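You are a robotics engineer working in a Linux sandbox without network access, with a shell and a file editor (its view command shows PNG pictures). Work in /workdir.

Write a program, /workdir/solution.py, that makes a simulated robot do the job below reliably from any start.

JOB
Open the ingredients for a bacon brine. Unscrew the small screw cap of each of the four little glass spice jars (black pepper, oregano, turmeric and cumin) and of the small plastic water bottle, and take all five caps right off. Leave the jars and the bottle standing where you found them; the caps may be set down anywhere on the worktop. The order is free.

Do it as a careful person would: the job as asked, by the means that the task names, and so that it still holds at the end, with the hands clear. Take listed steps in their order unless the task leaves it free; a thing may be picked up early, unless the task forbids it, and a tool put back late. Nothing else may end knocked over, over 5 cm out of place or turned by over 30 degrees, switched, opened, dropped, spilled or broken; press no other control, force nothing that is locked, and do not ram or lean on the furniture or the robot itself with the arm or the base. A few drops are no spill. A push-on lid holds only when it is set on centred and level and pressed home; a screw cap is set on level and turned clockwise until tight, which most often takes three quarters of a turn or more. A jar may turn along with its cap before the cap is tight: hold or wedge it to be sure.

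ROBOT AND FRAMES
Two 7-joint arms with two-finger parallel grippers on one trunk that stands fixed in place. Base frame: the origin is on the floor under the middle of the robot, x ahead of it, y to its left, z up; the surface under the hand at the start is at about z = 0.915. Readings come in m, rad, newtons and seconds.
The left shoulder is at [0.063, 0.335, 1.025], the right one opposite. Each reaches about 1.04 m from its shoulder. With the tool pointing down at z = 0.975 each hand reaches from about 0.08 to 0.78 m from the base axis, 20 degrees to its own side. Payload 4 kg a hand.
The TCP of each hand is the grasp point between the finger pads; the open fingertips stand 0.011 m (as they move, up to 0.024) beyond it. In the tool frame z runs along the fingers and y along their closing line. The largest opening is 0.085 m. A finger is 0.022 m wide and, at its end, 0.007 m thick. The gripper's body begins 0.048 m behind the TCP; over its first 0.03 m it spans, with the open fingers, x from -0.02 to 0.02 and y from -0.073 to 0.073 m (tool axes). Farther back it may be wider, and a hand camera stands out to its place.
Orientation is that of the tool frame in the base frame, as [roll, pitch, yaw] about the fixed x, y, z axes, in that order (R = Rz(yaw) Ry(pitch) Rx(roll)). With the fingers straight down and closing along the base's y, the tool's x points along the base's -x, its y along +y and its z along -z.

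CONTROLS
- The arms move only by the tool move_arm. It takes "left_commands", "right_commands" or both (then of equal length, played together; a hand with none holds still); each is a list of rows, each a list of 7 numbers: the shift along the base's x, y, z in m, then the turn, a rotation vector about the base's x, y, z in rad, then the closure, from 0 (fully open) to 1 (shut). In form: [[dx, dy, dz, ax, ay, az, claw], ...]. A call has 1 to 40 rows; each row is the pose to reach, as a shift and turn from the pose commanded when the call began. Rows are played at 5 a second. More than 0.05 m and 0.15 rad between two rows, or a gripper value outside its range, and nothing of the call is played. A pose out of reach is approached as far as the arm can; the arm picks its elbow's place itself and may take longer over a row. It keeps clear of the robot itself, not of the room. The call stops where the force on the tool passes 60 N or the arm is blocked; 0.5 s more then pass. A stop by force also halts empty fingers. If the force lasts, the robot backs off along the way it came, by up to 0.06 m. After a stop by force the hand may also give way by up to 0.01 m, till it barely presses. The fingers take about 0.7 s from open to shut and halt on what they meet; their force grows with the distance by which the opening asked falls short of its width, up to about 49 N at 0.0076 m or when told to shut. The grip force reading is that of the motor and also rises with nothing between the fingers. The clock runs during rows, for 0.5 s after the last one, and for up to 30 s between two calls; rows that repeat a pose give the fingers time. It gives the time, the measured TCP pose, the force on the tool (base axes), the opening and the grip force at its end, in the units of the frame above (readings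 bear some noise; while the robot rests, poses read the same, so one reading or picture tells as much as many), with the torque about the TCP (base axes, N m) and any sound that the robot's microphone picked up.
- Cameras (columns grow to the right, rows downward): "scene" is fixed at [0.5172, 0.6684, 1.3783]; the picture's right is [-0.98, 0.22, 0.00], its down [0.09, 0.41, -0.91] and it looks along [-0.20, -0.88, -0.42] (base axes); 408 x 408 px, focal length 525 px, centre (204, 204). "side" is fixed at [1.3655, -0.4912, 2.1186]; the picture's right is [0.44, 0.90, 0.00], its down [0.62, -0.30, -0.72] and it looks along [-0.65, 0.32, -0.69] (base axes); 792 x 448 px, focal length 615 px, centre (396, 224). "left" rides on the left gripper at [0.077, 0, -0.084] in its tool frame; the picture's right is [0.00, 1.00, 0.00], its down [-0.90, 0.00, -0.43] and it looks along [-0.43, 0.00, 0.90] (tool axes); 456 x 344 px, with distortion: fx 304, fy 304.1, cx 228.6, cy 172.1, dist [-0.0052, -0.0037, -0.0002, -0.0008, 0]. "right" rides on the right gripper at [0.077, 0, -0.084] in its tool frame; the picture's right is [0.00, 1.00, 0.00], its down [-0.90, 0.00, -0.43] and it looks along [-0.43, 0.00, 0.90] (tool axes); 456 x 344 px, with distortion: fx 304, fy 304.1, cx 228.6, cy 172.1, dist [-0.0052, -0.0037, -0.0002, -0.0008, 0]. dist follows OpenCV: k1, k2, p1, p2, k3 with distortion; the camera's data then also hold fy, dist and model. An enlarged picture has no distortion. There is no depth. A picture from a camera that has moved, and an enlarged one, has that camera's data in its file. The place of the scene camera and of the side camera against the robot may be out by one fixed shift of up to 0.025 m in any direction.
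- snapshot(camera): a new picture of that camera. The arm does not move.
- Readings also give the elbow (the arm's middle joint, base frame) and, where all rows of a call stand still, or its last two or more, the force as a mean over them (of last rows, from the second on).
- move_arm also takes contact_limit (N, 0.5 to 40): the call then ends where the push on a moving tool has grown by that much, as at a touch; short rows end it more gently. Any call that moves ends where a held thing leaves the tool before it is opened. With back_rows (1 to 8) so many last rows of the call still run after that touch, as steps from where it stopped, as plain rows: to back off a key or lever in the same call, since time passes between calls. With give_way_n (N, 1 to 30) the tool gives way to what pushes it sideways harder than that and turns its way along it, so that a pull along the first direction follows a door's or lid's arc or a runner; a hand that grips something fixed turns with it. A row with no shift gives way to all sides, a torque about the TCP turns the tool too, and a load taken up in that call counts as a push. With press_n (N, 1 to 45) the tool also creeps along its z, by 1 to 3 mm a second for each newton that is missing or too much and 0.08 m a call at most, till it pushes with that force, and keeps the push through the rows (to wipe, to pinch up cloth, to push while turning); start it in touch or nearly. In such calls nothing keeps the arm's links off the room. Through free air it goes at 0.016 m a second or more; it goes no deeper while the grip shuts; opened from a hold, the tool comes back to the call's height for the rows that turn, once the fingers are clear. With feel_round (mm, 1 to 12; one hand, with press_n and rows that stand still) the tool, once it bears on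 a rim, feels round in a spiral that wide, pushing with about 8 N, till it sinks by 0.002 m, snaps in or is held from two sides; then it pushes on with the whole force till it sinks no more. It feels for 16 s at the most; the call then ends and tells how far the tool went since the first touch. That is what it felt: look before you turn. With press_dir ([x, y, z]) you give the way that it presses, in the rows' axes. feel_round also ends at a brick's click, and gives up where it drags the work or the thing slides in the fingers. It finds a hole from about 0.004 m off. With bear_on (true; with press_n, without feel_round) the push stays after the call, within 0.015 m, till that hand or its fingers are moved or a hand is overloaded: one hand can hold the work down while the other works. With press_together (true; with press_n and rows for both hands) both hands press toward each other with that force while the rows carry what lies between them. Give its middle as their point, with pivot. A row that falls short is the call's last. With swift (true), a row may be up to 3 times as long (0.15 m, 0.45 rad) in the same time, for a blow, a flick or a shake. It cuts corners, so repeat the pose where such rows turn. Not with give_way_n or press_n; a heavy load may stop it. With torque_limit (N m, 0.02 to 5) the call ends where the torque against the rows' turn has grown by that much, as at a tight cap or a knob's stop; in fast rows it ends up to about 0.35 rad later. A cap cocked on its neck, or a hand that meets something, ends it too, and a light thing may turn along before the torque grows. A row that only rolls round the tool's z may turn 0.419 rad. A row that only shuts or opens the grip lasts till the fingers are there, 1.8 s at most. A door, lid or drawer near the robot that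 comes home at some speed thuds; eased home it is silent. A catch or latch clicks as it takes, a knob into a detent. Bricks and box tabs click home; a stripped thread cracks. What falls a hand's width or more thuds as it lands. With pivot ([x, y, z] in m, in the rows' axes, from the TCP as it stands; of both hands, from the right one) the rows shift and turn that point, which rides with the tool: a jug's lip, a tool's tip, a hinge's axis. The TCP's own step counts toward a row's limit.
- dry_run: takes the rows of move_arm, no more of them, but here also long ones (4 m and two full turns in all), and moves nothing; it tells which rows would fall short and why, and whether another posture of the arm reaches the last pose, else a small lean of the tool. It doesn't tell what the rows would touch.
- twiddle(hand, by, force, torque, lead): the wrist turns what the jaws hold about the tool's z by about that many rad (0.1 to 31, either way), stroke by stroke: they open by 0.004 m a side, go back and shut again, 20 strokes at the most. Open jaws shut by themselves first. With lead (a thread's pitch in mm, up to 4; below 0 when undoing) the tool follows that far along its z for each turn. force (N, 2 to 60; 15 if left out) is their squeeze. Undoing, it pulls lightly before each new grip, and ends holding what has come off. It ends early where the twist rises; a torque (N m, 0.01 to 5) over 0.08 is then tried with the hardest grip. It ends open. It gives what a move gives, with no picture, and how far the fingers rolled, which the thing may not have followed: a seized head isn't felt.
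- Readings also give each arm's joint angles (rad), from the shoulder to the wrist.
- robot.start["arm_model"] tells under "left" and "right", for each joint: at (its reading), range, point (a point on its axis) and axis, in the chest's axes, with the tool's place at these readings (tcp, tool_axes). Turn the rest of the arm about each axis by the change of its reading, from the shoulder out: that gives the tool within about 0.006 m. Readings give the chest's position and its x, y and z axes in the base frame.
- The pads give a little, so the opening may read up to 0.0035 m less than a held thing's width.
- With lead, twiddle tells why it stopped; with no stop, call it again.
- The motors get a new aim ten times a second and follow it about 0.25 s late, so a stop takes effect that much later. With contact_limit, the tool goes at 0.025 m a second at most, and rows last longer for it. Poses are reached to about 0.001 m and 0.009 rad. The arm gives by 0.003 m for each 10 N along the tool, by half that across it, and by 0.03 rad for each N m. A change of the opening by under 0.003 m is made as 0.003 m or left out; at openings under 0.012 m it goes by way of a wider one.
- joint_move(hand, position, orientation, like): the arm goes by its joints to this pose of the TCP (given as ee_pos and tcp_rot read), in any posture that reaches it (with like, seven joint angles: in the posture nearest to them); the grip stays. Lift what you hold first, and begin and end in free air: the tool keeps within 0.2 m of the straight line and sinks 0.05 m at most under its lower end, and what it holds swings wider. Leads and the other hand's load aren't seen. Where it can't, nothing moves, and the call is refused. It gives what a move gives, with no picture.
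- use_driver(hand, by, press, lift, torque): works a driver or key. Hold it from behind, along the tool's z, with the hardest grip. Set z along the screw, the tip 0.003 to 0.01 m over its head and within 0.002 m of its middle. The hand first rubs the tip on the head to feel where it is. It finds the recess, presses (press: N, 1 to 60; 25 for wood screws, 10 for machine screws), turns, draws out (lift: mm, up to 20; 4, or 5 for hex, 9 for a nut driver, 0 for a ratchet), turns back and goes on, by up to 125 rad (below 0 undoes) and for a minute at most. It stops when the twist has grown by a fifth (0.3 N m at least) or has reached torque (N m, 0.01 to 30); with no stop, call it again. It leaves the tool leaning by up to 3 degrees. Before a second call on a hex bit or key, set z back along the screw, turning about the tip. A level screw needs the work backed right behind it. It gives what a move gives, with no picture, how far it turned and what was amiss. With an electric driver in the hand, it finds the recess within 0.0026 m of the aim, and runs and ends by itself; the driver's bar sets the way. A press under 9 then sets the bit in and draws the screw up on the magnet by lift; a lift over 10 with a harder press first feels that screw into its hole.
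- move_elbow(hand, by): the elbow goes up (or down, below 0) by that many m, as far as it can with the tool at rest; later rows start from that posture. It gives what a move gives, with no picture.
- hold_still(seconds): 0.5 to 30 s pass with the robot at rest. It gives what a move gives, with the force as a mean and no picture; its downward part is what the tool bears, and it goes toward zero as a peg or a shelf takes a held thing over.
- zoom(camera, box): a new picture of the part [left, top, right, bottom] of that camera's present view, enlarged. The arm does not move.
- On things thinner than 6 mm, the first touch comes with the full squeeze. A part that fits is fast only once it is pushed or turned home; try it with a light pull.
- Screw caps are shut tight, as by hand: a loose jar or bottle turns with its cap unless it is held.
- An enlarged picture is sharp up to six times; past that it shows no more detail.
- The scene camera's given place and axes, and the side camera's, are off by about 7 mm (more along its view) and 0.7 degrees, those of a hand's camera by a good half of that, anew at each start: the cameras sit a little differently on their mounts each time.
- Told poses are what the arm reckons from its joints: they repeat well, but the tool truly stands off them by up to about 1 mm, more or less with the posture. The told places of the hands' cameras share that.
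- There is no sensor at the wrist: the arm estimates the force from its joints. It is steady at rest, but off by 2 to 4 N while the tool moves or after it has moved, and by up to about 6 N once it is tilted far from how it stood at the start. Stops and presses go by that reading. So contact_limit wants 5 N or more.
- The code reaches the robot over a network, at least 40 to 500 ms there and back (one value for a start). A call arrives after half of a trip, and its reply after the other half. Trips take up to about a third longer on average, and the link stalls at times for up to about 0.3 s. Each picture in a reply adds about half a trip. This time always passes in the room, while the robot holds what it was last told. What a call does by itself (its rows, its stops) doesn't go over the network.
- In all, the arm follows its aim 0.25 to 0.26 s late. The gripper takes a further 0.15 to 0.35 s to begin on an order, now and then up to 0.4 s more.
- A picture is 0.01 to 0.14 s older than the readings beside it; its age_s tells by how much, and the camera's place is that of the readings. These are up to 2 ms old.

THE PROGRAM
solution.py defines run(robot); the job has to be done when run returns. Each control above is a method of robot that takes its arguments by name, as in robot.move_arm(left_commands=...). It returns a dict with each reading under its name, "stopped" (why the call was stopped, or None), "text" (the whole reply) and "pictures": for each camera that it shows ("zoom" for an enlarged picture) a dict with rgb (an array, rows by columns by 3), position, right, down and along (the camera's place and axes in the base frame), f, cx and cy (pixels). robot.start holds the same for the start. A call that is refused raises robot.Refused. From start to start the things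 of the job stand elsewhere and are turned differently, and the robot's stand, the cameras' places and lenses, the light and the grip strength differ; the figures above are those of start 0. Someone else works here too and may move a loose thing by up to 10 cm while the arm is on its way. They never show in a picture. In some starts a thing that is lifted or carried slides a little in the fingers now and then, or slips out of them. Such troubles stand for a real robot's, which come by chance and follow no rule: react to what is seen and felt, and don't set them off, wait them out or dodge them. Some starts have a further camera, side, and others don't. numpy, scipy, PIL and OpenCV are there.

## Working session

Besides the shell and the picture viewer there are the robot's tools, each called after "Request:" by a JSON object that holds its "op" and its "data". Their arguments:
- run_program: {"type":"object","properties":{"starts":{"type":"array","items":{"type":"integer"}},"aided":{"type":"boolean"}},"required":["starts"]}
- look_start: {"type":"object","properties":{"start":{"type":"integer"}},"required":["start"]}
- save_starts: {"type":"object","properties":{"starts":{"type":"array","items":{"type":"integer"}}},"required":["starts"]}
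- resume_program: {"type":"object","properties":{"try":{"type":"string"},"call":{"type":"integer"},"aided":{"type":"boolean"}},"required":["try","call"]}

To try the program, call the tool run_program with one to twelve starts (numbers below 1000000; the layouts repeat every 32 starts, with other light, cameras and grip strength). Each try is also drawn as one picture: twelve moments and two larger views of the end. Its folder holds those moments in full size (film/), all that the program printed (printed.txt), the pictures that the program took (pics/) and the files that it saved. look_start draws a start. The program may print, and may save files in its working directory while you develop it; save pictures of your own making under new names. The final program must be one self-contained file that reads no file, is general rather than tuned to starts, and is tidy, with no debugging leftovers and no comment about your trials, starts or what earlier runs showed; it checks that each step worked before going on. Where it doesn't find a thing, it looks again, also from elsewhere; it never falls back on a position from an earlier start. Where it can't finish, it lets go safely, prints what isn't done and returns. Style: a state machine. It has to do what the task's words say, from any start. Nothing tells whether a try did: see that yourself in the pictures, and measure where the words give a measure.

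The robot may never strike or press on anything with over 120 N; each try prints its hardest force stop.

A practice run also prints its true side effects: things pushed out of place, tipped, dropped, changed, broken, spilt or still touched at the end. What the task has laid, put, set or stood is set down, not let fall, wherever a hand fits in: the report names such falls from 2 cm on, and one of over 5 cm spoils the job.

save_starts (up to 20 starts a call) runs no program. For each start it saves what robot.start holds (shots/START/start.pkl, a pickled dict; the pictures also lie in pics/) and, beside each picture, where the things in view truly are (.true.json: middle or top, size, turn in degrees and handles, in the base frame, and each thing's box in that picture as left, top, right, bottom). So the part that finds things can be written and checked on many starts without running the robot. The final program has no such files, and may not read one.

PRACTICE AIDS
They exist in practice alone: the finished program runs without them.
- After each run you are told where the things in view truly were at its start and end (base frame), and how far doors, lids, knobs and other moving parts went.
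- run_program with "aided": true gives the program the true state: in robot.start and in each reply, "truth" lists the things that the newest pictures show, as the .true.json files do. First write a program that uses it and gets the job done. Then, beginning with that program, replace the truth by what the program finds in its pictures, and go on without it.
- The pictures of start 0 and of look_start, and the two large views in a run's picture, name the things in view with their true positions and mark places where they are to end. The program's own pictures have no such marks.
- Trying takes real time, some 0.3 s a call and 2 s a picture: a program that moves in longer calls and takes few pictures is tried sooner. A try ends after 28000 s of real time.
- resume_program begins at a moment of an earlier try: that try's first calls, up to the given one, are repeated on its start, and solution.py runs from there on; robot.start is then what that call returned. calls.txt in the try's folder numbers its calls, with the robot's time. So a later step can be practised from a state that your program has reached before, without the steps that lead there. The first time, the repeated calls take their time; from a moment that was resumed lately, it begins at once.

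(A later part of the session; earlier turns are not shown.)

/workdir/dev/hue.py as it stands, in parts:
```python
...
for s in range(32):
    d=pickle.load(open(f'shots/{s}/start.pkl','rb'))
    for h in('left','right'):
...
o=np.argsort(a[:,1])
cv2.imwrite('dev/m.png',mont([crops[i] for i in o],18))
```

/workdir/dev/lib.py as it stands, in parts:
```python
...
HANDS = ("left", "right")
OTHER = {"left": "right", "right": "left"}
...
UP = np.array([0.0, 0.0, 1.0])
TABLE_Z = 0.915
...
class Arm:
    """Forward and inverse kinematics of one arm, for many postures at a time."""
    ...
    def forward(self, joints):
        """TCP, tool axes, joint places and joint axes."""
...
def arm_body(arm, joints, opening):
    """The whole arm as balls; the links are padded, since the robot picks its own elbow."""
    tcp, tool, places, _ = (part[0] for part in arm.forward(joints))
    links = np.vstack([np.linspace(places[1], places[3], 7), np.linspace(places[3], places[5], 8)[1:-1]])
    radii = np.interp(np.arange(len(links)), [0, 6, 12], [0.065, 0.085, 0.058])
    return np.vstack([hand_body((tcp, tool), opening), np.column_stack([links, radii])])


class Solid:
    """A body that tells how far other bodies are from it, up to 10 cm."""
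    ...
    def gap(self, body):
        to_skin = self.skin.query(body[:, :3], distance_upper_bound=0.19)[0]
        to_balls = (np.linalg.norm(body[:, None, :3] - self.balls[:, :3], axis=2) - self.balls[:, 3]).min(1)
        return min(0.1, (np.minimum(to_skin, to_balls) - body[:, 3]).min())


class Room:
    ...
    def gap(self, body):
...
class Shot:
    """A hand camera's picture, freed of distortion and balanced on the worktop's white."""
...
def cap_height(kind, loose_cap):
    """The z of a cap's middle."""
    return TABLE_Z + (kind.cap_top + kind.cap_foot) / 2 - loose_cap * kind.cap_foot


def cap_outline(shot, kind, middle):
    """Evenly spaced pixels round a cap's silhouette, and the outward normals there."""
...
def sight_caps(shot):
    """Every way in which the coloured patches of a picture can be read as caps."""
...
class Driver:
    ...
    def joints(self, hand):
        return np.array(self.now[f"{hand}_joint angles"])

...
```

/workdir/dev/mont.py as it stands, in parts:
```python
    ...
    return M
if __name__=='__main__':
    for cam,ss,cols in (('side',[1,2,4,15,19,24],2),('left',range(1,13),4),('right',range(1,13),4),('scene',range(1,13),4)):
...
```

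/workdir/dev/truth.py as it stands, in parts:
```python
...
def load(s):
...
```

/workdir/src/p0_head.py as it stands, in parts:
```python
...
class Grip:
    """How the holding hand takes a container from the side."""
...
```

```bash
cd /workdir; cat > dev/sum.sh <<'EOF'
#!/bin/bash
for d in "$@"; do echo "=== $d"; grep -v '^    #\|^   found\|^   cal\|^> \(hold\|centre\|unscrew\|set_down\|let_go\|choose\|approach\|recover\)\|^opened' $d/printed.txt | sed 's/Grip(tilt=/G(/; s/camera_below=//; s/height=//; s/setback=//; s/spice jar with the //' | cut -c1-200; grep '^    #' $d/printed.txt | grep -i 'EXTRA\|contact\|force\|block\|touch' | cut -c1-420; done
EOF
chmod +x dev/sum.sh; dev/sum.sh runs/007_*
```

```text
=== runs/007_start1
> survey t=0 call 0
  TRUTH at #4 spice jar [ 0.504 -0.006  0.965] 97.0
  TRUTH at #4 spice jar [0.467 0.33  0.965] 56.0
  TRUTH at #4 spice jar [0.387 0.213 0.965] 35.0
  TRUTH at #4 spice jar [ 0.32  -0.126  0.965] 118.0
  TRUTH at #4 water bottle [ 0.514 -0.259  1.021] 135.0
   plan green cap at [0.39, 0.21] right G(0.62, True, 0.036, 0.008) az 90 b0 lean 0.00 stroke [ 70. 110.] score 3.64
   centred [0.3836 0.2128] [([0.384, 0.213, 1.009], 37.0)]
  TRUTH at #94 sealed bacon pack [0.847 0.192 0.981] None
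  TRUTH at #94 walnut chopping board [0.928 0.101 0.943] -91.0
  TRUTH at #94 bacon rasher [0.946 0.027 0.986] None
  TRUTH at #94 bacon rasher [0.949 0.02  0.982] None
  TRUTH at #94 white bacon plate [ 0.953 -0.021  0.984] -90.0
   plan yellow cap at [0.47, 0.33] right G(0.42, False, 0.036, 0.008) az 110 b0 lean 0.00 stroke [260. 320.] score 3.54
  #100 REFUSED joint_move it found no way there; nothing moved {'hand': 'right', 'position': [0.4762526789672128, 0.3002481991756758, 1.2102031152626382], 'like': [0.6166205257234387, 0.85259905726865
approach: it found no way there; nothing moved
> survey t=221 call 100
   plan orange cap at [0.5, -0.01] right G(0.3, False, 0.042, 0.003) az 330 b1 lean 0.00 stroke [290. 370.] score 3.91
   centred [ 0.5042 -0.0073] [([0.504, -0.006, 1.01], 98.0)]
  TRUTH at #179 bacon rasher [ 0.961 -0.027  0.983] None
   plan yellow cap at [0.32, -0.13] left G(0.3, False, 0.042, 0.003) az 240 b1 lean 0.00 stroke [ 20. 100.] score 3.90
  #187 REFUSED joint_move it found no way there; nothing moved {'hand': 'left', 'position': [0.3316962181276868, -0.10332903663595183, 1.2096991393431613], 'like': [0.39777403119091836, 0.394382599530
approach: it found no way there; nothing moved
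> survey t=413 call 187
   plan water bottle with the yellow cap at [0.51, -0.26] left G(0.3, False, 0.085, 0.008) az 250 b0 lean 0.00 stroke [ 20. 120.] score 4.00
  TRUTH at #220 cast iron skillet [ 0.872 -0.3    0.954] 39.0
   centred [ 0.5137 -0.2595] [([0.514, -0.26, 1.125], 135.0)]
   plan yellow cap at [0.47, 0.33] right G(0.62, True, 0.036, 0.008) az 100 b0 lean 0.00 stroke [ 80. 120.] score 2.79
  #271 REFUSED joint_move it found no way there; nothing moved {'hand': 'right', 'position': [0.47038128941081836, 0.29927609301323255, 1.2102791882045043], 'like': [0.6966699767282707, 0.738209502692
approach: it found no way there; nothing moved
> survey t=610 call 271
   plan yellow cap at [0.32, -0.13] left G(0.62, True, 0.036, 0.008) az 250 b0 lean 0.00 stroke [50. 90.] score 3.64
approach: something has been moved
> survey t=717 call 313
> make_room t=776 call 335
   plan yellow cap at [0.5, 0.33] right G(0.62, True, 0.036, 0.008) az 90 b0 lean 0.00 stroke [ 70. 110.] score 3.58
  #351 REFUSED joint_move it found no way there; nothing moved {'hand': 'right', 'position': [0.4952514957509611, 0.29876076825829556, 1.2102758652225774], 'like': [0.7118966104817801, 0.6768001423727
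approach: it found no way there; nothing moved
> survey t=816 call 351
  TRUTH at #355 spice jar [0.496 0.33  0.965] 56.0
   plan yellow cap at [0.49, 0.33] right G(0.62, True, 0.036, 0.008) az 10 b0 lean 0.00 stroke [350. 390.] score 2.01
   centred [0.4957 0.3282] [([0.496, 0.329, 1.01], 56.0)]
> put_back t=1018 call 449
   plan yellow cap at [0.32, -0.13] left G(0.62, True, 0.036, 0.008) az 250 b0 lean 0.00 stroke [50. 90.] score 3.64
   centred [ 0.3189 -0.1263] [([0.32, -0.126, 1.01], 118.0)]
> survey t=1185 call 538
> finish t=1243 call 560
All five caps are off and lie on the worktop.
    #183 402s move_ r n16 [0.4817, 0.0064, 1.2068] F [0.1, 0.8, -0.7] Mz -0.24 w 0.0632 0.2 q [1.21, 0.52, -0.06, 1.34, -1.9, -1.68, 1.23] EXTRA ['right hand out of reach, approached as far as the arm can: row 16 (row 16: the arm would meet the other arm; short by 0.004 m and 0.0 rad)'] 
    #449 1018s move_ r n16 [0.4644, 0.3237, 1.1893] F [-0.3, 1.9, -2.0] Mz -0.38 w 0.0629 0.0 q [1.32, 0.88, 0.0, 0.45, 0.85, 1.38, 2.03] EXTRA ['right hand out of reach, approached as far as the arm can: row 16 (row 16: the arm would meet the other arm; short by 0.02 m and 0.0 rad)'] 
    #529 1168s move_ r n4 [0.3953, -0.1907, 0.9396] F [0.4, 1.0, -0.5] Mz 0.17 w 0.0391 56.8 q [0.35, 0.26, -0.05, 1.94, 0.02, 0.94, 1.15] EXTRA ["stopped in row 4 (right hand): the force on the tool changed by as much as was asked; the commanded pose now lies on the row's line, as far along as the tool got"] stopped in row 4 (right hand): the force on the tool changed by as much as was asked; the commanded pose now 
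=== runs/007_start12
> survey t=0 call 0
  TRUTH at #4 spice jar [ 0.498 -0.082  0.965] -34.0
  TRUTH at #4 spice jar [0.559 0.116 0.965] 147.0
  TRUTH at #4 spice jar [0.586 0.043 0.965] 6.0
  TRUTH at #4 spice jar [ 0.613 -0.192  0.965] 163.0
  TRUTH at #4 water bottle [ 0.584 -0.377  1.021] 35.0
> make_room t=64 call 22
  TRUTH at #28 sealed bacon pack [0.897 0.092 0.981] None
  TRUTH at #28 walnut chopping board [0.978 0.001 0.943] -91.0
  TRUTH at #28 bacon rasher [ 0.996 -0.073  0.986] None
  TRUTH at #28 bacon rasher [ 0.999 -0.08   0.982] None
   cpu 23.6
   plan green cap at [0.54, 0.01] right G(0.3, False, 0.042, 0.003) az 350 b1 lean 0.00 stroke [310. 390.] score 3.39
  TRUTH at #45 spice jar [0.538 0.015 0.965] 6.0
   centred [0.5364 0.0133] [([0.538, 0.014, 1.009], 6.0)]
> put_back t=246 call 97
   plan yellow cap at [0.56, 0.12] left G(0.42, False, 0.036, 0.008) az 270 b1 lean -0.22 stroke [ 60. 110.] score 3.50
  #112 REFUSED joint_move it found no way there; nothing moved {'hand': 'left', 'position': [0.8893854506355796, 0.2322630803903061, 1.4261847349259908], 'like': [0.20580647792156498, 0.56339803856272
approach: it found no way there; nothing moved
> survey t=286 call 112
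   plan orange cap at [0.5, -0.08] right G(0.3, False, 0.042, 0.003) az 330 b1 lean 0.00 stroke [290. 370.] score 3.92
   centred [ 0.4961 -0.0848] [([0.497, -0.084, 1.01], -35.0)]
   plan yellow cap at [0.61, -0.19] left G(0.3, False, 0.042, 0.003) az 10 b0 lean 0.00 stroke [330. 410.] score 3.90
  #196 REFUSED joint_move it found no way there; nothing moved {'hand': 'left', 'position': [0.5684803093954092, 0.004646758918455451, 1.1773698060206306], 'like': [0.9653659187995203, 0.5923198030245
approach: it found no way there; nothing moved
> survey t=481 call 196
   plan water bottle with the yellow cap at [0.58, -0.38] left G(0.3, False, 0.085, 0.008) az 330 b0 lean 0.00 stroke [280. 380.] score 4.00
  TRUTH at #229 cast iron skillet [ 0.922 -0.4    0.954] 39.0
   centred [ 0.5826 -0.3776] [([0.584, -0.377, 1.125], 35.0)]
   plan yellow cap at [0.56, 0.12] left G(0.42, False, 0.036, 0.008) az 280 b1 lean -0.22 stroke [ 60. 110.] score 3.50
   centred [0.5565 0.1152] [([0.557, 0.116, 1.01], 146.0)]
   plan yellow cap at [0.61, -0.19] left G(0.3, False, 0.042, 0.003) az 0 b1 lean 0.00 stroke [320. 400.] score 3.49
  TRUTH at #362 bacon rasher [ 1.008 -0.161  0.991] None
  TRUTH at #362 white bacon plate [ 1.003 -0.121  0.984] -90.0
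  TRUTH at #362 bacon rasher [ 1.008 -0.15   0.99 ] None
  TRUTH at #362 bacon rasher [ 1.009 -0.137  0.988] None
   centred [ 0.6109 -0.1913] [([0.613, -0.193, 1.009], 163.0)]
> survey t=929 call 409
> finish t=1003 call 433
All five caps are off and lie on the worktop.
=== runs/007_start2
> survey t=0 call 0
  TRUTH at #4 spice jar [ 0.644 -0.048  0.965] -58.0
  TRUTH at #4 spice jar [0.594 0.296 0.965] -94.0
  TRUTH at #4 spice jar [0.548 0.084 0.965] -44.0
  TRUTH at #4 spice jar [ 0.602 -0.166  0.965] 111.0
  TRUTH at #4 water bottle [ 0.662 -0.264  1.021] -161.0
   plan yellow cap at [0.6, -0.16] left G(0.3, False, 0.042, 0.003) az 10 b1 lean 0.00 stroke [330. 410.] score 3.71
  TRUTH at #40 cast iron skillet [ 0.972 -0.4    0.954] 39.0
  TRUTH at #49 sealed bacon pack [0.947 0.092 0.981] None
   centred [ 0.6015 -0.1637] [([0.602, -0.164, 1.009], 113.0)]
   plan water bottle with the yellow cap at [0.66, -0.26] left G(0.3, False, 0.13, 0.008) az 350 b0 lean -0.22 stroke [320. 390.] score 3.35
  TRUTH at #104 bacon rasher [ 1.058 -0.161  0.991] None
  TRUTH at #104 bacon rasher [ 1.058 -0.15   0.99 ] None
  TRUTH at #104 white bacon plate [ 1.053 -0.121  0.984] -90.0
  TRUTH at #104 bacon rasher [ 1.059 -0.137  0.988] None
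  TRUTH at #113 bacon rasher [ 1.061 -0.127  0.983] None
  TRUTH at #113 bacon rasher [ 1.046 -0.073  0.986] None
   centred [ 0.6645 -0.2605] [([0.664, -0.261, 1.125], -161.0)]
   plan orange cap at [0.64, -0.05] left G(0.42, False, 0.036, 0.008) az 260 b0 lean -0.22 stroke [ 30. 110.] score 3.45
  TRUTH at #164 walnut chopping board [1.028 0.001 0.943] -91.0
  TRUTH at #164 bacon rasher [ 1.049 -0.08   0.982] None
   centred [ 0.6442 -0.0478] [([0.644, -0.048, 1.01], -58.0)]
   plan green cap at [0.55, 0.08] left G(0.3, False, 0.042, 0.003) az 30 b1 lean 0.00 stroke [350. 430.] score 3.92
   centred [0.5478 0.086 ] [([0.548, 0.086, 1.01], -44.0)]
   cpu 5.2
   plan yellow cap at [0.59, 0.3] right G(0.3, False, 0.042, 0.003) az 10 b1 lean 0.00 stroke [330. 410.] score 3.92
  #278 REFUSED joint_move it found no way there; nothing moved {'hand': 'right', 'position': [0.5660846938250081, 0.3851936917409593, 1.395068806278177], 'like': [0.868350054763269, 0.6796668164622827
approach: it found no way there; nothing moved
> survey t=536 call 278
   plan yellow cap at [0.59, 0.3] right G(0.3, False, 0.042, 0.003) az 20 b1 lean 0.00 stroke [340. 420.] score 3.92
  #302 REFUSED joint_move it found no way there; nothing moved {'hand': 'right', 'position': [0.7122973662360539, -0.12925789960481116, 1.4826205519948468], 'like': [0.14747295495144008, 0.17095549787
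approach: it found no way there; nothing moved
> survey t=595 call 302
   plan yellow cap at [0.59, 0.3] right G(0.3, False, 0.042, 0.003) az 30 b1 lean 0.00 stroke [350. 430.] score 3.92
   centred [0.5934 0.2951] [([0.594, 0.296, 1.009], -94.0)]
> survey t=761 call 384
> finish t=821 call 408
All five caps are off and lie on the worktop.
    #203 390s move_ r n4 [0.7185, -0.1165, 0.9401] F [0.9, -1.0, 1.3] Mz 0.17 w 0.0384 41.3 q [0.26, 0.92, 0.06, 0.77, -0.22, 1.32, 0.94] EXTRA ["stopped in row 4 (right hand): the force on the tool changed by as much as was asked; the commanded pose now lies on the row's line, as far along as the tool got"] stopped in row 4 (right hand): the force on the tool changed by as much as was asked; the commanded pose now l
=== runs/007_start3
> survey t=0 call 0
  TRUTH at #4 spice jar [ 0.37  -0.058  0.965] -88.0
  TRUTH at #4 spice jar [0.38  0.169 0.965] 88.0
  TRUTH at #4 spice jar [0.469 0.082 0.965] -127.0
  TRUTH at #4 spice jar [ 0.561 -0.125  0.965] 83.0
  TRUTH at #4 water bottle [ 0.496 -0.311  1.021] -88.0
   plan green cap at [0.47, 0.08] left G(0.3, False, 0.042, 0.003) az 20 b1 lean 0.00 stroke [340. 420.] score 3.25
  TRUTH at #50 sealed bacon pack [0.897 0.092 0.981] None
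   centred [0.4682 0.0823] [([0.469, 0.083, 1.01], -126.0)]
  TRUTH at #79 walnut chopping board [0.978 0.001 0.943] -91.0
   plan yellow cap at [0.38, 0.17] left G(0.42, False, 0.036, 0.008) az 270 b1 lean 0.00 stroke [ 60. 120.] score 3.59
   centred [0.3788 0.1683] [([0.379, 0.169, 1.009], 87.0)]
   plan orange cap at [0.37, -0.06] right G(0.3, False, 0.042, 0.003) az 90 b1 lean 0.00 stroke [230. 310.] score 3.55
   centred [ 0.369  -0.0596] [([0.37, -0.058, 1.009], -88.0)]
   plan yellow cap at [0.56, -0.13] left G(0.3, False, 0.042, 0.003) az 10 b1 lean 0.00 stroke [330. 410.] score 3.92
  #217 REFUSED joint_move it found no way there; nothing moved {'hand': 'left', 'position': [0.3943647833916245, -0.25721721054724167, 1.6741427854716031], 'like': [0.9949743489073641, 0.2634026930820
approach: it found no way there; nothing moved
> survey t=429 call 217
   plan water bottle with the yellow cap at [0.49, -0.31] left G(0.3, False, 0.085, 0.008) az 280 b1 lean 0.00 stroke [230. 330.] score 4.00
  TRUTH at #261 cast iron skillet [ 0.922 -0.4    0.954] 39.0
   centred [ 0.4949 -0.312 ] [([0.495, -0.312, 1.125], -89.0)]
   plan yellow cap at [0.56, -0.13] left G(0.3, False, 0.042, 0.003) az 20 b0 lean 0.00 stroke [340. 420.] score 3.89
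  TRUTH at #325 bacon rasher [ 0.996 -0.073  0.986] None
  TRUTH at #325 bacon rasher [ 0.999 -0.08   0.982] None
  TRUTH at #325 white bacon plate [ 1.003 -0.121  0.984] -90.0
   centred [ 0.5597 -0.1246] [([0.561, -0.125, 1.009], 84.0)]
  TRUTH at #354 bacon rasher [ 1.008 -0.161  0.991] None
  TRUTH at #354 bacon rasher [ 1.008 -0.15   0.99 ] None
  TRUTH at #354 bacon rasher [ 1.009 -0.137  0.988] None
> survey t=705 call 358
> finish t=759 call 381
All five caps are off and lie on the worktop.
=== runs/007_start5
> survey t=0 call 0
  TRUTH at #4 spice jar [0.553 0.003 0.965] 130.0
  TRUTH at #4 spice jar [0.424 0.34  0.965] 10.0
  TRUTH at #4 spice jar [0.429 0.086 0.965] -78.0
  TRUTH at #4 spice jar [ 0.419 -0.218  0.965] -100.0
  TRUTH at #4 water bottle [ 0.611 -0.399  1.021] -30.0
   plan green cap at [0.43, 0.09] right G(0.62, True, 0.036, 0.008) az 90 b0 lean 0.00 stroke [250. 290.] score 3.64
approach: something has been moved
> survey t=77 call 31
   plan orange cap at [0.55, 0.0] left G(0.3, False, 0.042, 0.003) az 20 b1 lean 0.00 stroke [340. 420.] score 3.92
  #55 REFUSED joint_move it found no way there; nothing moved {'hand': 'left', 'position': [0.6525036930073904, 0.28016413764527176, 1.4773654761200197], 'like': [-0.10928549290071121, -0.029024640623
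approach: it found no way there; nothing moved
> survey t=131 call 55
   plan yellow cap at [0.42, 0.34] right G(0.3, False, 0.042, 0.003) az 50 b1 lean 0.00 stroke [10. 90.] score 3.57
   centred [0.423  0.3427] [([0.423, 0.342, 1.01], 11.0)]
   plan yellow cap at [0.42, -0.22] left G(0.3, False, 0.042, 0.003) az 320 b1 lean 0.00 stroke [280. 360.] score 3.86
   centred [ 0.4177 -0.2195] [([0.418, -0.219, 1.009], -100.0)]
   plan water bottle with the yellow cap at [0.61, -0.4] left G(0.3, False, 0.085, 0.008) az 280 b0 lean -0.22 stroke [270. 370.] score 3.74
  #201 REFUSED joint_move it found no way there; nothing moved {'hand': 'left', 'position': [0.6440148716036889, 0.09444742872225209, 1.3757771317269343], 'like': [0.0992424646453472, 0.13478093194767
approach: it found no way there; nothing moved
> survey t=396 call 201
   plan green cap at [0.43, 0.09] right G(0.62, True, 0.036, 0.008) az 90 b0 lean 0.00 stroke [250. 290.] score 3.64
approach: something has been moved
> survey t=477 call 234
   plan orange cap at [0.55, 0.0] left G(0.3, False, 0.042, 0.003) az 30 b1 lean 0.00 stroke [350. 430.] score 3.92
  TRUTH at #269 sealed bacon pack [0.947 0.092 0.981] None
   centred [0.553  0.0029] [([0.552, 0.004, 1.01], 131.0)]
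  TRUTH at #312 bacon rasher [ 1.046 -0.073  0.986] None
  TRUTH at #312 bacon rasher [ 1.049 -0.08   0.982] None
  TRUTH at #312 walnut chopping board [1.028 0.001 0.943] -91.0
  TRUTH at #312 white bacon plate [ 1.053 -0.121  0.984] -90.0
  TRUTH at #312 bacon rasher [ 1.058 -0.15   0.99 ] None
   plan water bottle with the yellow cap at [0.61, -0.4] left G(0.3, False, 0.085, 0.008) az 290 b0 lean -0.22 stroke [270. 370.] score 3.65
  #318 REFUSED joint_move it found no way there; nothing moved {'hand': 'left', 'position': [0.6709249327406333, -0.26386023622179616, 1.2647792449671704], 'like': [0.9463385760648075, 0.6795406248484
approach: it found no way there; nothing moved
> survey t=632 call 318
   plan green cap at [0.43, 0.09] right G(0.62, True, 0.036, 0.008) az 90 b0 lean 0.00 stroke [250. 290.] score 3.64
   centred [0.4279 0.0866] [([0.427, 0.086, 1.01], -76.0)]
   plan water bottle with the yellow cap at [0.61, -0.4] left G(0.3, False, 0.13, 0.008) az 330 b0 lean -0.22 stroke [290. 370.] score 3.60
  TRUTH at #433 cast iron skillet [ 0.972 -0.4    0.954] 39.0
   centred [ 0.6096 -0.3997] [([0.61, -0.4, 1.125], -30.0)]
  TRUTH at #476 disposer button [ 0.728 -0.842  0.933] None
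> survey t=918 call 480
> finish t=969 call 503
All five caps are off and lie on the worktop.
    #316 629s move_ l n16 [0.5309, -0.0089, 1.1988] F [-0.6, 1.3, -2.2] Mz 0.13 w 0.0629 0.0 q [1.13, 0.58, -0.05, 1.27, -1.87, -1.61, 1.26] EXTRA ['left hand out of reach, approached as far as the arm can: row 16 (row 16: the arm would meet the other arm; short by 0.012 m and 0.0 rad)'] 
=== runs/007_start7
> survey t=0 call 0
  TRUTH at #4 spice jar [ 0.41  -0.06   0.965] 26.0
  TRUTH at #4 spice jar [0.377 0.237 0.965] 58.0
  TRUTH at #4 spice jar [0.42  0.129 0.965] -142.0
  TRUTH at #4 spice jar [ 0.374 -0.237  0.965] 132.0
  TRUTH at #4 water bottle [ 0.567 -0.4    1.021] -29.0
   plan green cap at [0.42, 0.13] right G(0.3, False, 0.042, 0.003) az 120 b1 lean 0.00 stroke [260. 340.] score 3.90
  #25 REFUSED joint_move it found no way there; nothing moved {'hand': 'right', 'position': [0.7638218429126677, -0.3357769632201, 1.5437848524151985], 'like': [-0.12421869063353841, 0.243085523773094
approach: it found no way there; nothing moved
> survey t=65 call 25
   plan yellow cap at [0.38, 0.24] left G(0.42, False, 0.036, 0.008) az 280 b1 lean -0.22 stroke [ 50. 140.] score 3.36
   centred [0.3746 0.2379] [([0.375, 0.237, 1.009], 56.0)]
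  TRUTH at #107 sealed bacon pack [0.897 0.142 0.981] None
   plan yellow cap at [0.37, -0.24] left G(0.3, False, 0.042, 0.003) az 310 b1 lean 0.00 stroke [270. 350.] score 3.67
   centred [ 0.3741 -0.2357] [([0.374, -0.236, 1.01], 132.0)]
   plan orange cap at [0.41, -0.06] left G(0.3, False, 0.042, 0.003) az 240 b1 lean 0.00 stroke [ 20. 100.] score 3.73
   centred [ 0.4109 -0.0598] [([0.41, -0.06, 1.009], 26.0)]
   plan water bottle with the yellow cap at [0.57, -0.4] left G(0.3, False, 0.085, 0.008) az 280 b0 lean 0.00 stroke [230. 330.] score 4.00
  #239 REFUSED joint_move it found no way there; nothing moved {'hand': 'left', 'position': [0.7191920198873856, -0.26063192948570135, 1.1993785051193777], 'like': [0.6536120679742355, 0.7453317810904
approach: it found no way there; nothing moved
> survey t=455 call 239
   plan green cap at [0.42, 0.13] right G(0.62, True, 0.036, 0.008) az 20 b0 lean 0.00 stroke [ 0. 40.] score 3.62
   centred [0.4193 0.1288] [([0.42, 0.129, 1.01], -142.0)]
   plan water bottle with the yellow cap at [0.57, -0.4] left G(0.3, False, 0.13, 0.008) az 330 b0 lean 0.00 stroke [280. 380.] score 4.00
  TRUTH at #348 cast iron skillet [ 0.922 -0.35   0.954] 39.0
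  TRUTH at #358 disposer button [ 0.678 -0.792  0.933] None
   centred [ 0.5687 -0.3976] [([0.569, -0.398, 1.125], -29.0)]
  TRUTH at #392 soap pump [ 0.684 -0.912  1.053] None
> survey t=723 call 396
> finish t=774 call 419
All five caps are off and lie on the worktop.
```

```bash
cd /workdir; cat > dev/t6.py <<'EOF'
import sys, re, glob, pickle, ast
sys.path.insert(0,'dev')
from lib import *
np.set_printoptions(precision=2, suppress=True, linewidth=220)
rows=[]
for d in sys.argv[1:]:
    s=int(d.split('start')[-1])%32
    st=pickle.load(open(f'shots/{s}/start.pkl','rb'))
    arms={h:Arm(st,h) for h in HANDS}
    q={h:np.array(st[h+'_joint angles']) for h in HANDS}
    for l in open(d+'/printed.txt'):
        m=re.match(r'    #(\d+) \d+s (\w+) (l|r) .* q (\[.*?\])',l)
        ref='REFUSED joint_move' in l
        if m: h={'l':'left','r':'right'}[m[3]]; g=np.array(ast.literal_eval(m[4])); n=m[1]; isj=m[2]=='joint'
        elif ref:
            k=ast.literal_eval(l[l.index('{'):]); h=k['hand']; g=np.array(k['like']); n=l.split()[0]; isj=True
        else: continue
        if isj:
            leg=np.linspace(q[h],g,25); pts=arms[h].forward(leg)[0]
            line=np.linspace(pts[0],pts[-1],25)
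            stray=np.linalg.norm(pts-line,axis=1).max(); sag=min(pts[0,2],pts[-1,2])-pts[:,2].min()
            o=Solid(arm_body(arms[OTHER[h]],q[OTHER[h]],0.08))
            gaps=[o.gap(arm_body(arms[h],p,0.08)) for p in leg[::3]]
            if ref or min(gaps)<0.06 or stray>0.09 or leg[0,5]*leg[-1,5]<0: print('REF' if ref else 'ok ',d[-8:],n,h[0],q[h],g,'stray %.2f sag %.3f gap %.3f end %.3f'%(stray,sag,min(gaps),gaps[-1]))
        if not ref: q[h]=g
EOF
python3 dev/t6.py runs/007_* runs/006* | sort > /tmp/j.txt; grep REF /tmp/j.txt; grep -c ok /tmp/j.txt; grep ok /tmp/j.txt | shuf -n 50 --random-source=/tmp/j.txt
```

```text
REF 6_start0 #206 r [-0.73 -0.27  0.02  1.41 -0.63  1.4   0.79] [ 0.26  0.18  0.01  1.27 -1.22  0.1   1.13] stray 0.07 sag 0.000 gap 0.100 end 0.100
REF 7_start1 #100 r [ 0.64  0.26 -0.04  1.45 -0.89  0.95 -1.88] [ 0.62  0.85  0.    0.61 -1.12  1.37  1.36] stray 0.02 sag 0.000 gap -0.037 end -0.037
REF 7_start1 #187 l [ 0.41  0.45 -0.05  1.21  1.19 -0.38 -0.98] [ 0.4   0.39  0.    1.54  1.9  -1.58 -1.19] stray 0.07 sag 0.000 gap -0.038 end -0.038
REF 7_start1 #271 r [ 0.28  0.13 -0.06  0.83 -0.4   1.54  0.05] [ 0.7   0.74  0.    0.66 -0.83  1.27 -2.03] stray 0.04 sag 0.000 gap -0.072 end -0.072
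REF 7_start1 #351 r [ 0.01  0.23  0.    1.08 -0.7   1.25 -0.72] [ 0.71  0.68  0.    0.78 -0.77  1.09 -2.13] stray 0.05 sag 0.000 gap 0.001 end 0.001
REF 7_start2 #278 r [ 0.56  0.59  0.04  0.58 -0.03  1.62 -0.62] [ 0.87  0.68  0.02  0.71 -0.91  0.35  0.48] stray 0.07 sag 0.000 gap 0.060 end 0.065
REF 7_start2 #302 r [-0.75 -0.26  0.01  1.41 -0.64  1.41  0.8 ] [ 0.15  0.17  0.    1.26 -1.2   0.37  1.19] stray 0.05 sag 0.000 gap 0.100 end 0.100
REF 7_start3 #217 l [ 0.77  0.23  0.16  0.51 -0.1   1.88 -0.61] [ 0.99  0.26  0.09  0.8  -0.93  0.33  0.36] stray 0.09 sag 0.000 gap 0.100 end 0.100
REF 7_start5 #201 l [ 1.24  0.18 -0.01  1.84 -1.39 -0.54  1.18] [ 0.1   0.13 -0.    1.33 -0.94  0.76  1.  ] stray 0.08 sag 0.000 gap 0.001 end 0.100
REF 7_start5 #318 l [ 1.13  0.58 -0.05  1.27 -1.87 -1.61  1.26] [ 0.95  0.68 -0.02  1.07 -1.47 -0.55  1.21] stray 0.03 sag 0.000 gap -0.037 end -0.003
REF 7_start5 #55 l [-0.74 -0.26  0.02  1.41 -0.64  1.41  0.8 ] [-0.11 -0.03  0.01  1.43 -1.04  0.47  0.96] stray 0.03 sag 0.000 gap 0.100 end 0.100
REF 7_start7 #239 l [ 0.48  0.67 -0.02  1.06  0.34 -0.49  0.09] [ 0.65  0.75 -0.    0.93 -0.72  0.33  0.94] stray 0.07 sag 0.000 gap -0.024 end -0.024
REF 7_start7 #25 r [-0.5   0.01 -0.08  1.32  0.16  0.47  0.13] [-0.12  0.24  0.01  1.27  0.83 -0.37 -0.41] stray 0.06 sag 0.000 gap 0.100 end 0.100
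REF _start12 #112 l [ 0.49  0.62 -0.03  0.48  0.01  1.8   0.72] [ 0.21  0.56 -0.02  0.81  0.85  0.36 -0.12] stray 0.08 sag 0.000 gap 0.100 end 0.100
REF _start12 #196 l [ 0.75  0.36  0.35  0.91 -0.14  1.78 -1.94] [ 0.97  0.59  0.17  0.84  0.57  1.57 -1.74] stray 0.02 sag 0.002 gap -0.061 end -0.061
104
ok  _start12 39 r [-0.15 -0.02 -0.15  1.49 -1.09  0.36  0.98] [ 0.58  0.16 -0.02  1.55 -1.43 -0.47  1.11] stray 0.03 sag 0.000 gap 0.100 end 0.100
ok  _start12 412 l [ 1.27  0.67  0.25  1.08 -1.98 -1.03  1.56] [ 0.64  0.28  0.1   1.11 -1.1   0.35  1.52] stray 0.09 sag 0.000 gap 0.100 end 0.100
ok  6_start0 180 l [-0.06  0.11 -0.06  1.66  1.51 -0.75 -1.26] [ 0.05  0.04 -0.12  1.48  1.12  0.08 -1.45] stray 0.03 sag 0.000 gap 0.100 end 0.100
ok  6_start0 248 r [-0.7  -0.29  0.02  1.52 -0.69  1.81  0.4 ] [ 0.15  0.04 -0.23  1.29  0.01  1.81  1.54] stray 0.02 sag 0.000 gap 0.046 end 0.046
ok  7_start2 87 l [ 1.11  0.76 -0.    0.91  0.4   0.3  -0.62] [ 1.1   0.76  0.    0.9   0.9   0.65 -1.11] stray 0.01 sag 0.004 gap 0.008 end 0.008
ok  7_start3 322 r [-0.13  0.39  0.09  0.83 -0.04  1.91 -0.32] [ 0.36  0.55 -0.06  0.58  0.03  1.89  0.65] stray 0.02 sag 0.000 gap 0.052 end 0.052
ok  7_start2 275 l [ 1.05  0.1  -0.05  1.43 -1.86 -1.52  1.22] [ 0.34 -0.17 -0.02  1.38 -1.37 -0.34  1.04] stray 0.06 sag 0.000 gap 0.056 end 0.100
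ok  6_start0 77 l [ 1.09  0.41 -0.02  1.52 -1.67 -0.88  1.35] [ 1.06  0.11 -0.05  1.42 -1.67 -0.88  1.36] stray 0.01 sag 0.000 gap 0.020 end 0.093
ok  7_start2 386 l [-0.03  0.51  0.07  0.7  -0.05  1.57 -1.15] [ 0.21 -0.11  0.01  0.82  0.08  1.65 -1.44] stray 0.03 sag 0.000 gap 0.039 end 0.090
ok  6_start0 281 l [ 0.52  0.25  0.01  1.16  1.48 -0.69 -1.45] [ 0.51 -0.08 -0.02  1.09  1.09  0.13 -1.57] stray 0.04 sag 0.000 gap 0.100 end 0.100
ok  7_start2 276 l [ 0.34 -0.17 -0.02  1.38 -1.37 -0.34  1.04] [-0.78 -0.56  0.    1.31 -0.66  1.42  0.81] stray 0.10 sag 0.000 gap 0.100 end 0.100
ok  7_start1 189 l [ 0.41  0.45 -0.05  1.21  1.19 -0.38 -0.98] [ 0.5   0.16  0.02  1.17  0.7   0.68 -1.35] stray 0.05 sag 0.000 gap -0.015 end 0.056
ok  7_start2 85 l [ 1.15  0.74 -0.02  0.94 -1.12 -0.82  0.83] [ 1.12  0.75 -0.05  0.92 -0.42 -0.3   0.18] stray 0.03 sag 0.000 gap -0.014 end -0.005
ok  7_start1 190 l [ 0.5   0.16  0.02  1.17  0.7   0.68 -1.35] [ 0.5  -0.12 -0.01  1.12  0.22  1.74 -1.74] stray 0.04 sag 0.000 gap 0.046 end 0.046
ok  7_start2 110 r [-0.25  0.22  0.03  0.68 -0.5   1.68  0.6 ] [ 0.06  0.52  0.    0.69 -0.11  1.61  0.45] stray 0.01 sag 0.000 gap 0.050 end 0.050
ok  7_start1 193 l [ 0.5  -0.12 -0.01  1.12  0.22  1.74 -1.74] [-0.06 -0.17  0.01  1.08 -0.05  1.62  0.04] stray 0.01 sag 0.000 gap 0.046 end 0.100
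ok  _start12 227 r [-0.74 -0.26  0.01  1.4  -0.64  1.41  0.8 ] [-0.51 -0.35  0.01  1.19 -0.41  1.46  0.39] stray 0.00 sag 0.000 gap 0.036 end 0.100
ok  _start12 411 r [ 0.36  0.54 -0.06  0.67  0.03  1.58  0.29] [-0.76 -0.27  0.    1.41 -0.64  1.41  0.8 ] stray 0.07 sag 0.000 gap -0.039 end 0.100
ok  7_start1 126 r [-0.3  -0.02 -0.15  1.38 -1.05  0.47  0.96] [ 0.38  0.19 -0.01  1.37 -1.35 -0.36  1.03] stray 0.03 sag 0.000 gap 0.100 end 0.100
ok  6_start0 28 l [ 0.16  0.09 -0.07  1.47 -1.16  0.2   1.07] [ 1.07  0.41 -0.05  1.52 -1.66 -0.89  1.35] stray 0.06 sag 0.000 gap 0.100 end 0.100
ok  7_start1 196 l [-0.06 -0.17  0.01  1.08 -0.05  1.62  0.04] [ 0.04 -0.11  0.01  1.14 -0.26  1.75  1.49] stray 0.01 sag 0.000 gap 0.058 end 0.058
ok  7_start2 84 l [ 1.16  0.74 -0.05  0.95 -1.82 -1.35  1.52] [ 1.15  0.74 -0.02  0.94 -1.12 -0.82  0.83] stray 0.03 sag 0.000 gap -0.026 end -0.014
ok  7_start5 321 l [ 1.13  0.28 -0.04  1.17 -1.87 -1.61  1.27] [ 0.84  0.06  0.03  1.13 -1.39 -0.56  1.35] stray 0.05 sag 0.000 gap 0.041 end 0.100
ok  7_start1 185 l [ 0.52  0.54  0.03  0.66 -0.02  1.58 -0.68] [ 0.5   0.49  0.06  0.96  0.58  0.52 -0.82] stray 0.04 sag 0.000 gap -0.049 end -0.036
ok  7_start1 270 r [-0.04  0.12  0.    1.21  0.    1.81  2.13] [ 0.28  0.13 -0.06  0.83 -0.4   1.54  0.05] stray 0.04 sag 0.000 gap 0.001 end 0.043
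ok  6_start0 331 r [ 0.25  0.14 -0.03  1.38 -1.23  0.16  1.14] [ 1.18  0.51 -0.06  1.36 -1.71 -1.    1.4 ] stray 0.08 sag 0.000 gap 0.100 end 0.100
ok  7_start2 86 l [ 1.12  0.75 -0.05  0.92 -0.42 -0.3   0.18] [ 1.11  0.76 -0.    0.91  0.4   0.3  -0.62] stray 0.04 sag 0.000 gap -0.005 end 0.008
ok  7_start3 302 l [ 0.97  0.62 -0.    1.15  1.45  0.5  -1.55] [ 1.25  0.75  0.04  0.92  1.25  1.54 -1.66] stray 0.03 sag 0.000 gap -0.002 end -0.002
ok  _start12 99 r [ 0.58  0.16 -0.02  1.56 -1.43 -0.46  1.11] [ 0.24 -0.04  0.23  1.5  -1.1   0.35  1.  ] stray 0.03 sag 0.000 gap 0.100 end 0.100
ok  7_start3 216 l [ 0.78  0.53  0.17  0.62 -0.1   1.88 -0.61] [ 0.77  0.23  0.16  0.51 -0.1   1.88 -0.61] stray 0.01 sag 0.000 gap 0.023 end 0.100
ok  6_start0 386 l [ 0.45 -0.12 -0.05  1.12  0.22  1.74 -1.73] [-0.07 -0.17  0.    1.08 -0.06  1.62  0.05] stray 0.01 sag 0.000 gap 0.014 end 0.074
ok  7_start5 322 l [ 0.84  0.06  0.03  1.13 -1.39 -0.56  1.35] [ 0.48 -0.12 -0.01  1.09 -0.92  0.37  1.4 ] stray 0.04 sag 0.000 gap 0.100 end 0.100
ok  7_start2 214 l [ 0.09  0.91 -0.07  0.5  -1.11  1.69  1.44] [-0.06  0.19  0.02  1.21 -1.08  0.76  1.07] stray 0.05 sag 0.000 gap 0.049 end 0.100
ok  7_start5 482 l [ 1.14  0.83  0.05  0.75  1.05  0.64 -1.18] [ 0.86  0.35  0.08  0.94  0.61  1.19 -1.45] stray 0.05 sag 0.000 gap 0.029 end 0.100
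ok  7_start5 426 r [-0.76 -0.26  0.01  1.41 -0.65  1.41  0.81] [-0.56 -0.28  0.01  1.16 -0.45  1.44  0.44] stray 0.00 sag 0.000 gap 0.032 end 0.097
ok  7_start2 25 l [-0.04  0.13 -0.05  1.22 -1.09  0.33  1.06] [ 0.59  0.43  0.    1.09 -1.47 -0.49  1.29] stray 0.04 sag 0.000 gap 0.100 end 0.100
ok  7_start2 215 l [-0.06  0.19  0.02  1.21 -1.08  0.76  1.07] [ 0.52  0.3  -0.03  1.38 -1.49 -0.44  1.15] stray 0.05 sag 0.000 gap 0.073 end 0.073
ok  7_start1 199 l [ 0.04 -0.11  0.01  1.14 -0.26  1.75  1.49] [-0.76 -0.26  0.    1.41 -0.64  1.41  0.8 ] stray 0.02 sag 0.000 gap 0.058 end 0.100
ok  6_start0 280 l [ 0.49  0.57 -0.04  1.25  1.88 -1.49 -1.33] [ 0.52  0.25  0.01  1.16  1.48 -0.69 -1.45] stray 0.05 sag 0.000 gap 0.036 end 0.100
ok  7_start7 241 l [ 0.48  0.67 -0.01  1.06  0.33 -0.49  0.09] [ 0.23  0.26 -0.02  1.1   0.03  0.69  0.82] stray 0.06 sag 0.000 gap 0.067 end 0.100
ok  6_start0 382 l [ 0.14  0.52  0.07  0.67 -0.04  1.72 -0.97] [ 0.32 -0.1   0.03  0.79  0.09  1.74 -1.35] stray 0.03 sag 0.000 gap 0.027 end 0.089
ok  7_start2 92 r [ 0.07  0.03 -0.15  0.64 -0.18  1.74  0.81] [-0.25  0.23  0.03  0.67 -0.5   1.68  0.6 ] stray 0.01 sag 0.000 gap 0.050 end 0.050
ok  7_start1 540 l [ 0.47  0.22 -0.02  1.49 -0.96  1.37 -1.54] [ 0.48 -0.12 -0.02  1.12  0.22  1.75 -1.73] stray 0.05 sag 0.001 gap 0.034 end 0.100
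ok  7_start2 327 r [ 0.19  0.18 -0.03  1.32 -1.21  0.37  1.21] [ 1.04  0.57 -0.04  1.25 -1.72 -0.54  1.58] stray 0.07 sag 0.000 gap 0.100 end 0.100
ok  6_start0 233 l [-0.46 -0.03 -0.06  1.37  0.05  0.58  0.21] [-0.13  0.17 -0.05  1.33  0.58 -0.11 -0.22] stray 0.04 sag 0.000 gap 0.100 end 0.100
ok  7_start3 85 r [ 0.65  0.58  0.04  0.59 -0.03  1.62  0.01] [-0.01  0.16  0.08  1.   -0.35  1.52  0.42] stray 0.03 sag 0.000 gap 0.048 end 0.100
ok  7_start3 231 r [-0.07  0.02 -0.11  1.72  1.44 -0.62 -1.27] [ 0.04 -0.03 -0.18  1.48  0.94  0.32 -1.45] stray 0.04 sag 0.000 gap 0.100 end 0.100
ok  7_start1 102 l [ 0.25  0.53  0.09  0.61 -0.05  1.88 -2.11] [ 0.36 -0.1   0.03  0.77  0.08  1.81 -1.92] stray 0.02 sag 0.000 gap 0.045 end 0.100
ok  7_start5 80 r [ 0.23  0.09 -0.06  1.48 -1.04  0.48  1.06] [ 1.21  0.39 -0.02  1.54 -1.44 -0.34  1.33] stray 0.06 sag 0.000 gap 0.082 end 0.082
ok  7_start1 296 l [-0.75 -0.26  0.01  1.41 -0.65  1.41  0.81] [ 0.48  0.22 -0.02  1.49 -0.96  1.37 -1.53] stray 0.10 sag 0.000 gap 0.100 end 0.100
```

```bash
cd /workdir; cat > dev/logs.py <<'EOF'
import sys, pickle
sys.path.insert(0,'dev')
from lib import *
np.set_printoptions(precision=4, suppress=True, linewidth=220)
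def load(d):
    out=[]
    for n,state,h,p,w,truth in pickle.load(open(d+'/log.pkl','rb')):
        p=dict(p); p['rgb']=cv2.imdecode(p['rgb'],1); out.append((n,state,h,p,w,truth))
    return out
def draw(h,p,w,label=''):
    s=Shot(h,p,w); im=cv2.undistort(p['rgb'],s.lens,np.array(p['dist']))[...,::-1].copy()
    ss=sight_caps(s)
    for x in ss:
        o=cap_outline(s,x.kind,x.place+(cap_height(x.kind,x.loose_cap)-TABLE_Z)*UP)[0]
        cv2.polylines(im,[o.round().astype(np.int32)],True,(255,0,255) if x.merit>0.7 else (255,255,0),1)
    cv2.putText(im,label,(3,12),0,0.45,(0,0,255),1)
    return im,ss
def sheet(ims,cols,path='dev/m.png'):
    while len(ims)%cols: ims.append(np.zeros_like(ims[0]))
    cv2.imwrite(path,np.vstack([np.hstack(ims[i:i+cols]) for i in range(0,len(ims),cols)]))
if __name__=='__main__':
    ims=[]
    for a in sys.argv[1:]:
        d,r=a.split(':'); lo,hi=map(int,r.split('-'))
        for n,state,h,p,w,truth in load('runs/'+d):
            if lo<=n<=hi:
                im,ss=draw(h,p,w,f'{d} #{n} {state} {h}'); ims.append(im)
                print(d,n,h,[(x.kind.name[:5],x.colour,'loose'*x.loose_cap,round(float(x.merit),2),x.place[:2].round(3).tolist()) for x in ss])
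    sheet(ims,3)
EOF
python3 dev/logs.py 007_start5:26-31 007_start5:230-234 007_start1:309-313
```

```text
007_start5 29 left [('spice', 'orange', '', 0.85, [0.551, 0.001]), ('spice', 'orange', '', 0.63, [0.815, -0.546]), ('water', 'orange', '', 0.83, [0.673, -0.221]), ('spice', 'yellow', '', 0.9, [0.416, -0.223]), ('water', 'yellow', '', 0.91, [0.604, -0.38]), ('spice', 'green', '', 0.98, [0.427, 0.083])]
007_start5 232 left [('spice', 'orange', '', 0.87, [0.551, 0.001]), ('spice', 'orange', '', 0.69, [0.815, -0.546]), ('water', 'orange', '', 0.83, [0.673, -0.221]), ('water', 'yellow', '', 0.9, [0.603, -0.378]), ('spice', 'yellow', 'loose', 1.0, [0.516, -0.223]), ('spice', 'green', '', 0.99, [0.427, 0.083])]
007_start1 311 left []
```

View /workdir/dev/m.png

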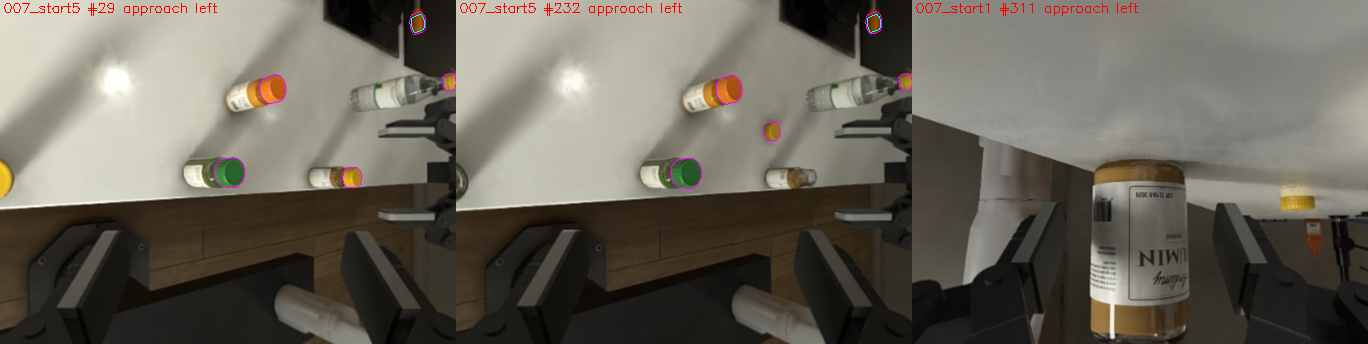

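```bash
cd /workdir; cat > dev/ed.py <<'EOF'
def sub(path, a, b):
    path='/workdir/'+path
    s = open(path).read()
    assert s.count(a) == 1, (path, a, s.count(a))
    open(path, 'w').write(s.replace(a, b))
def between(path, a, b, new):
    path='/workdir/'+path
    s = open(path).read()
    assert s.count(a) == 1, (path, a, s.count(a))
    i = s.index(a); j = s.index(b, i) if b else len(s)
    open(path, 'w').write(s[:i] + new + s[j:])
EOF
cat > dev/t7.py <<'EOF'
import sys, re, pickle, ast
sys.path.insert(0,'dev')
from lib import *
np.set_printoptions(precision=2, suppress=True, linewidth=220)
R=[]
for d in sys.argv[1:]:
    s=int(d.split('start')[-1])%32
    st=pickle.load(open(f'shots/{s}/start.pkl','rb'))
    T={int(l.split()[0]):float(l.split()[1]) for l in open(d+'/calls.txt') if l[0].isdigit()}
    q={h:np.array(st[h+'_joint angles']) for h in HANDS}
    arms={h:Arm(st,h) for h in HANDS}
    for l in open(d+'/printed.txt'):
        m=re.match(r'    #(\d+) \d+s (\w+) (l|r) .* q (\[.*?\])',l)
        if not m: continue
        h={'l':'left','r':'right'}[m[3]]; g=np.array(ast.literal_eval(m[4])); n=int(m[1])
        if m[2]=='joint' and n-1 in T:
            pts=arms[h].forward(np.linspace(q[h],g,25))[0]
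            R.append((np.abs(g-q[h]).max(),np.linalg.norm(np.diff(pts,axis=0),axis=1).sum(),T[n]-T[n-1],d[-8:],n,g-q[h]))
        q[h]=g
a=np.array([r[:3] for r in R]); ratio=(a[:,2]-0.7)/np.maximum(a[:,0],0.3)
print(np.percentile(ratio,[0,5,25,50,75,95,100]))
for i in np.argsort(-ratio)[:12]: print(R[i], ratio[i])
EOF
python3 dev/t7.py runs/007_*; head -12 runs/007_start3/calls.txt
```

```text
1 1.0 s move_arm
2 4.8 s joint_move
3 6.1 s hold_still
4 6.4 s snapshot
5 11.7 s joint_move
6 13.0 s hold_still
7 13.2 s snapshot
8 19.5 s joint_move
9 20.8 s hold_still
10 21.0 s snapshot
11 29.5 s joint_move
12 30.4 s move_armTraceback (most recent call last):
  File "/workdir/dev/t7.py", line 18, in <module>
    R.append((np.abs(g-q[h]).max(),np.linalg.norm(np.diff(pts,axis=0),axis=1).sum(),T[n]-T[n-1],d[-8:],n,g-q[h]))
                                                                                    ~^^^
KeyError: 557
```

```bash
cd /workdir; tail -5 runs/007_start1/calls.txt; sed -n '97,103p' runs/007_start1/calls.txt; sed -i 's/if not m: continue/nref+="REFUSED" in l\n        if not m: continue/; s/n=int(m\[1\])/n=int(m[1])-nref/; s/    arms={h/    nref=0; arms={h/; s/n-1 in T:/n-1 in T and n in T:/' dev/t7.py; python3 dev/t7.py runs/007_*
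```

```text
552 1225.3 s snapshot
553 1231.9 s joint_move
554 1233.3 s hold_still
555 1233.7 s snapshot
556 1242.6 s joint_move
97 214.5 s move_arm
98 218.7 s move_arm
99 220.6 s move_arm
100 222.9 s move_arm
101 225.7 s joint_move
102 227.7 s joint_move
103 229.1 s hold_still
[ 2.35  2.86  3.03  3.18  3.36  3.89 88.67]
(np.float64(0.010000000000000009), np.float64(0.004419762845403269), 27.299999999999997, '_start12', 23, array([ 0.  ,  0.  ,  0.  , -0.01,  0.  ,  0.  ,  0.  ])) 88.66666666666666
(np.float64(0.0), np.float64(0.0), 7.400000000000091, '7_start1', 333, array([0., 0., 0., 0., 0., 0., 0.])) 22.333333333333638
(np.float64(0.30000000000000004), np.float64(0.17122116010005684), 3.1000000000000227, '7_start2', 274, array([-0.02, -0.3 , -0.02, -0.1 ,  0.  ,  0.  ,  0.01])) 8.000000000000075
(np.float64(0.29999999999999993), np.float64(0.1881972411006935), 2.7999999999999545, '7_start5', 317, array([ 0.  , -0.3 ,  0.01, -0.1 ,  0.  ,  0.  ,  0.01])) 6.999999999999848
(np.float64(0.8200000000000001), np.float64(0.2533785575549432), 5.699999999999989, '_start12', 98, array([-0.58, -0.18,  0.01, -0.06,  0.34,  0.82, -0.13])) 6.097560975609742
(np.float64(0.94), np.float64(0.5234217619467216), 5.5, '7_start5', 138, array([-0.9 , -0.35,  0.17, -0.06,  0.39,  0.94, -0.25])) 5.1063829787234045
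(np.float64(0.32000000000000006), np.float64(0.13753852995331206), 2.299999999999997, '7_start1', 28, array([ 0.02,  0.04, -0.01,  0.12,  0.  ,  0.32, -0.32])) 4.99999999999999
(np.float64(0.81), np.float64(0.3053949548598757), 4.600000000000023, '7_start7', 236, array([ 0.13,  0.06, -0.01, -0.11, -0.81,  0.64,  0.66])) 4.814814814814842
(np.float64(0.30000000000000004), np.float64(0.20417838848990005), 2.099999999999966, '7_start3', 216, array([-0.01, -0.3 , -0.01, -0.11,  0.  ,  0.  ,  0.  ])) 4.666666666666552
(np.float64(0.41000000000000003), np.float64(0.10033876963408217), 2.6000000000000227, '_start12', 225, array([ 0.23, -0.09,  0.  , -0.21,  0.23,  0.05, -0.41])) 4.63414634146347
(np.float64(0.72), np.float64(0.35975766558350275), 4.0, '_start12', 345, array([-0.72, -0.4 ,  0.17,  0.35, -0.28, -0.14, -0.12])) 4.583333333333333
(np.float64(1.03), np.float64(0.5822216233497722), 5.399999999999977, '7_start1', 446, array([-1.03, -0.58,  0.02,  0.48, -0.76,  0.01, -0.6 ])) 4.563106796116482
```

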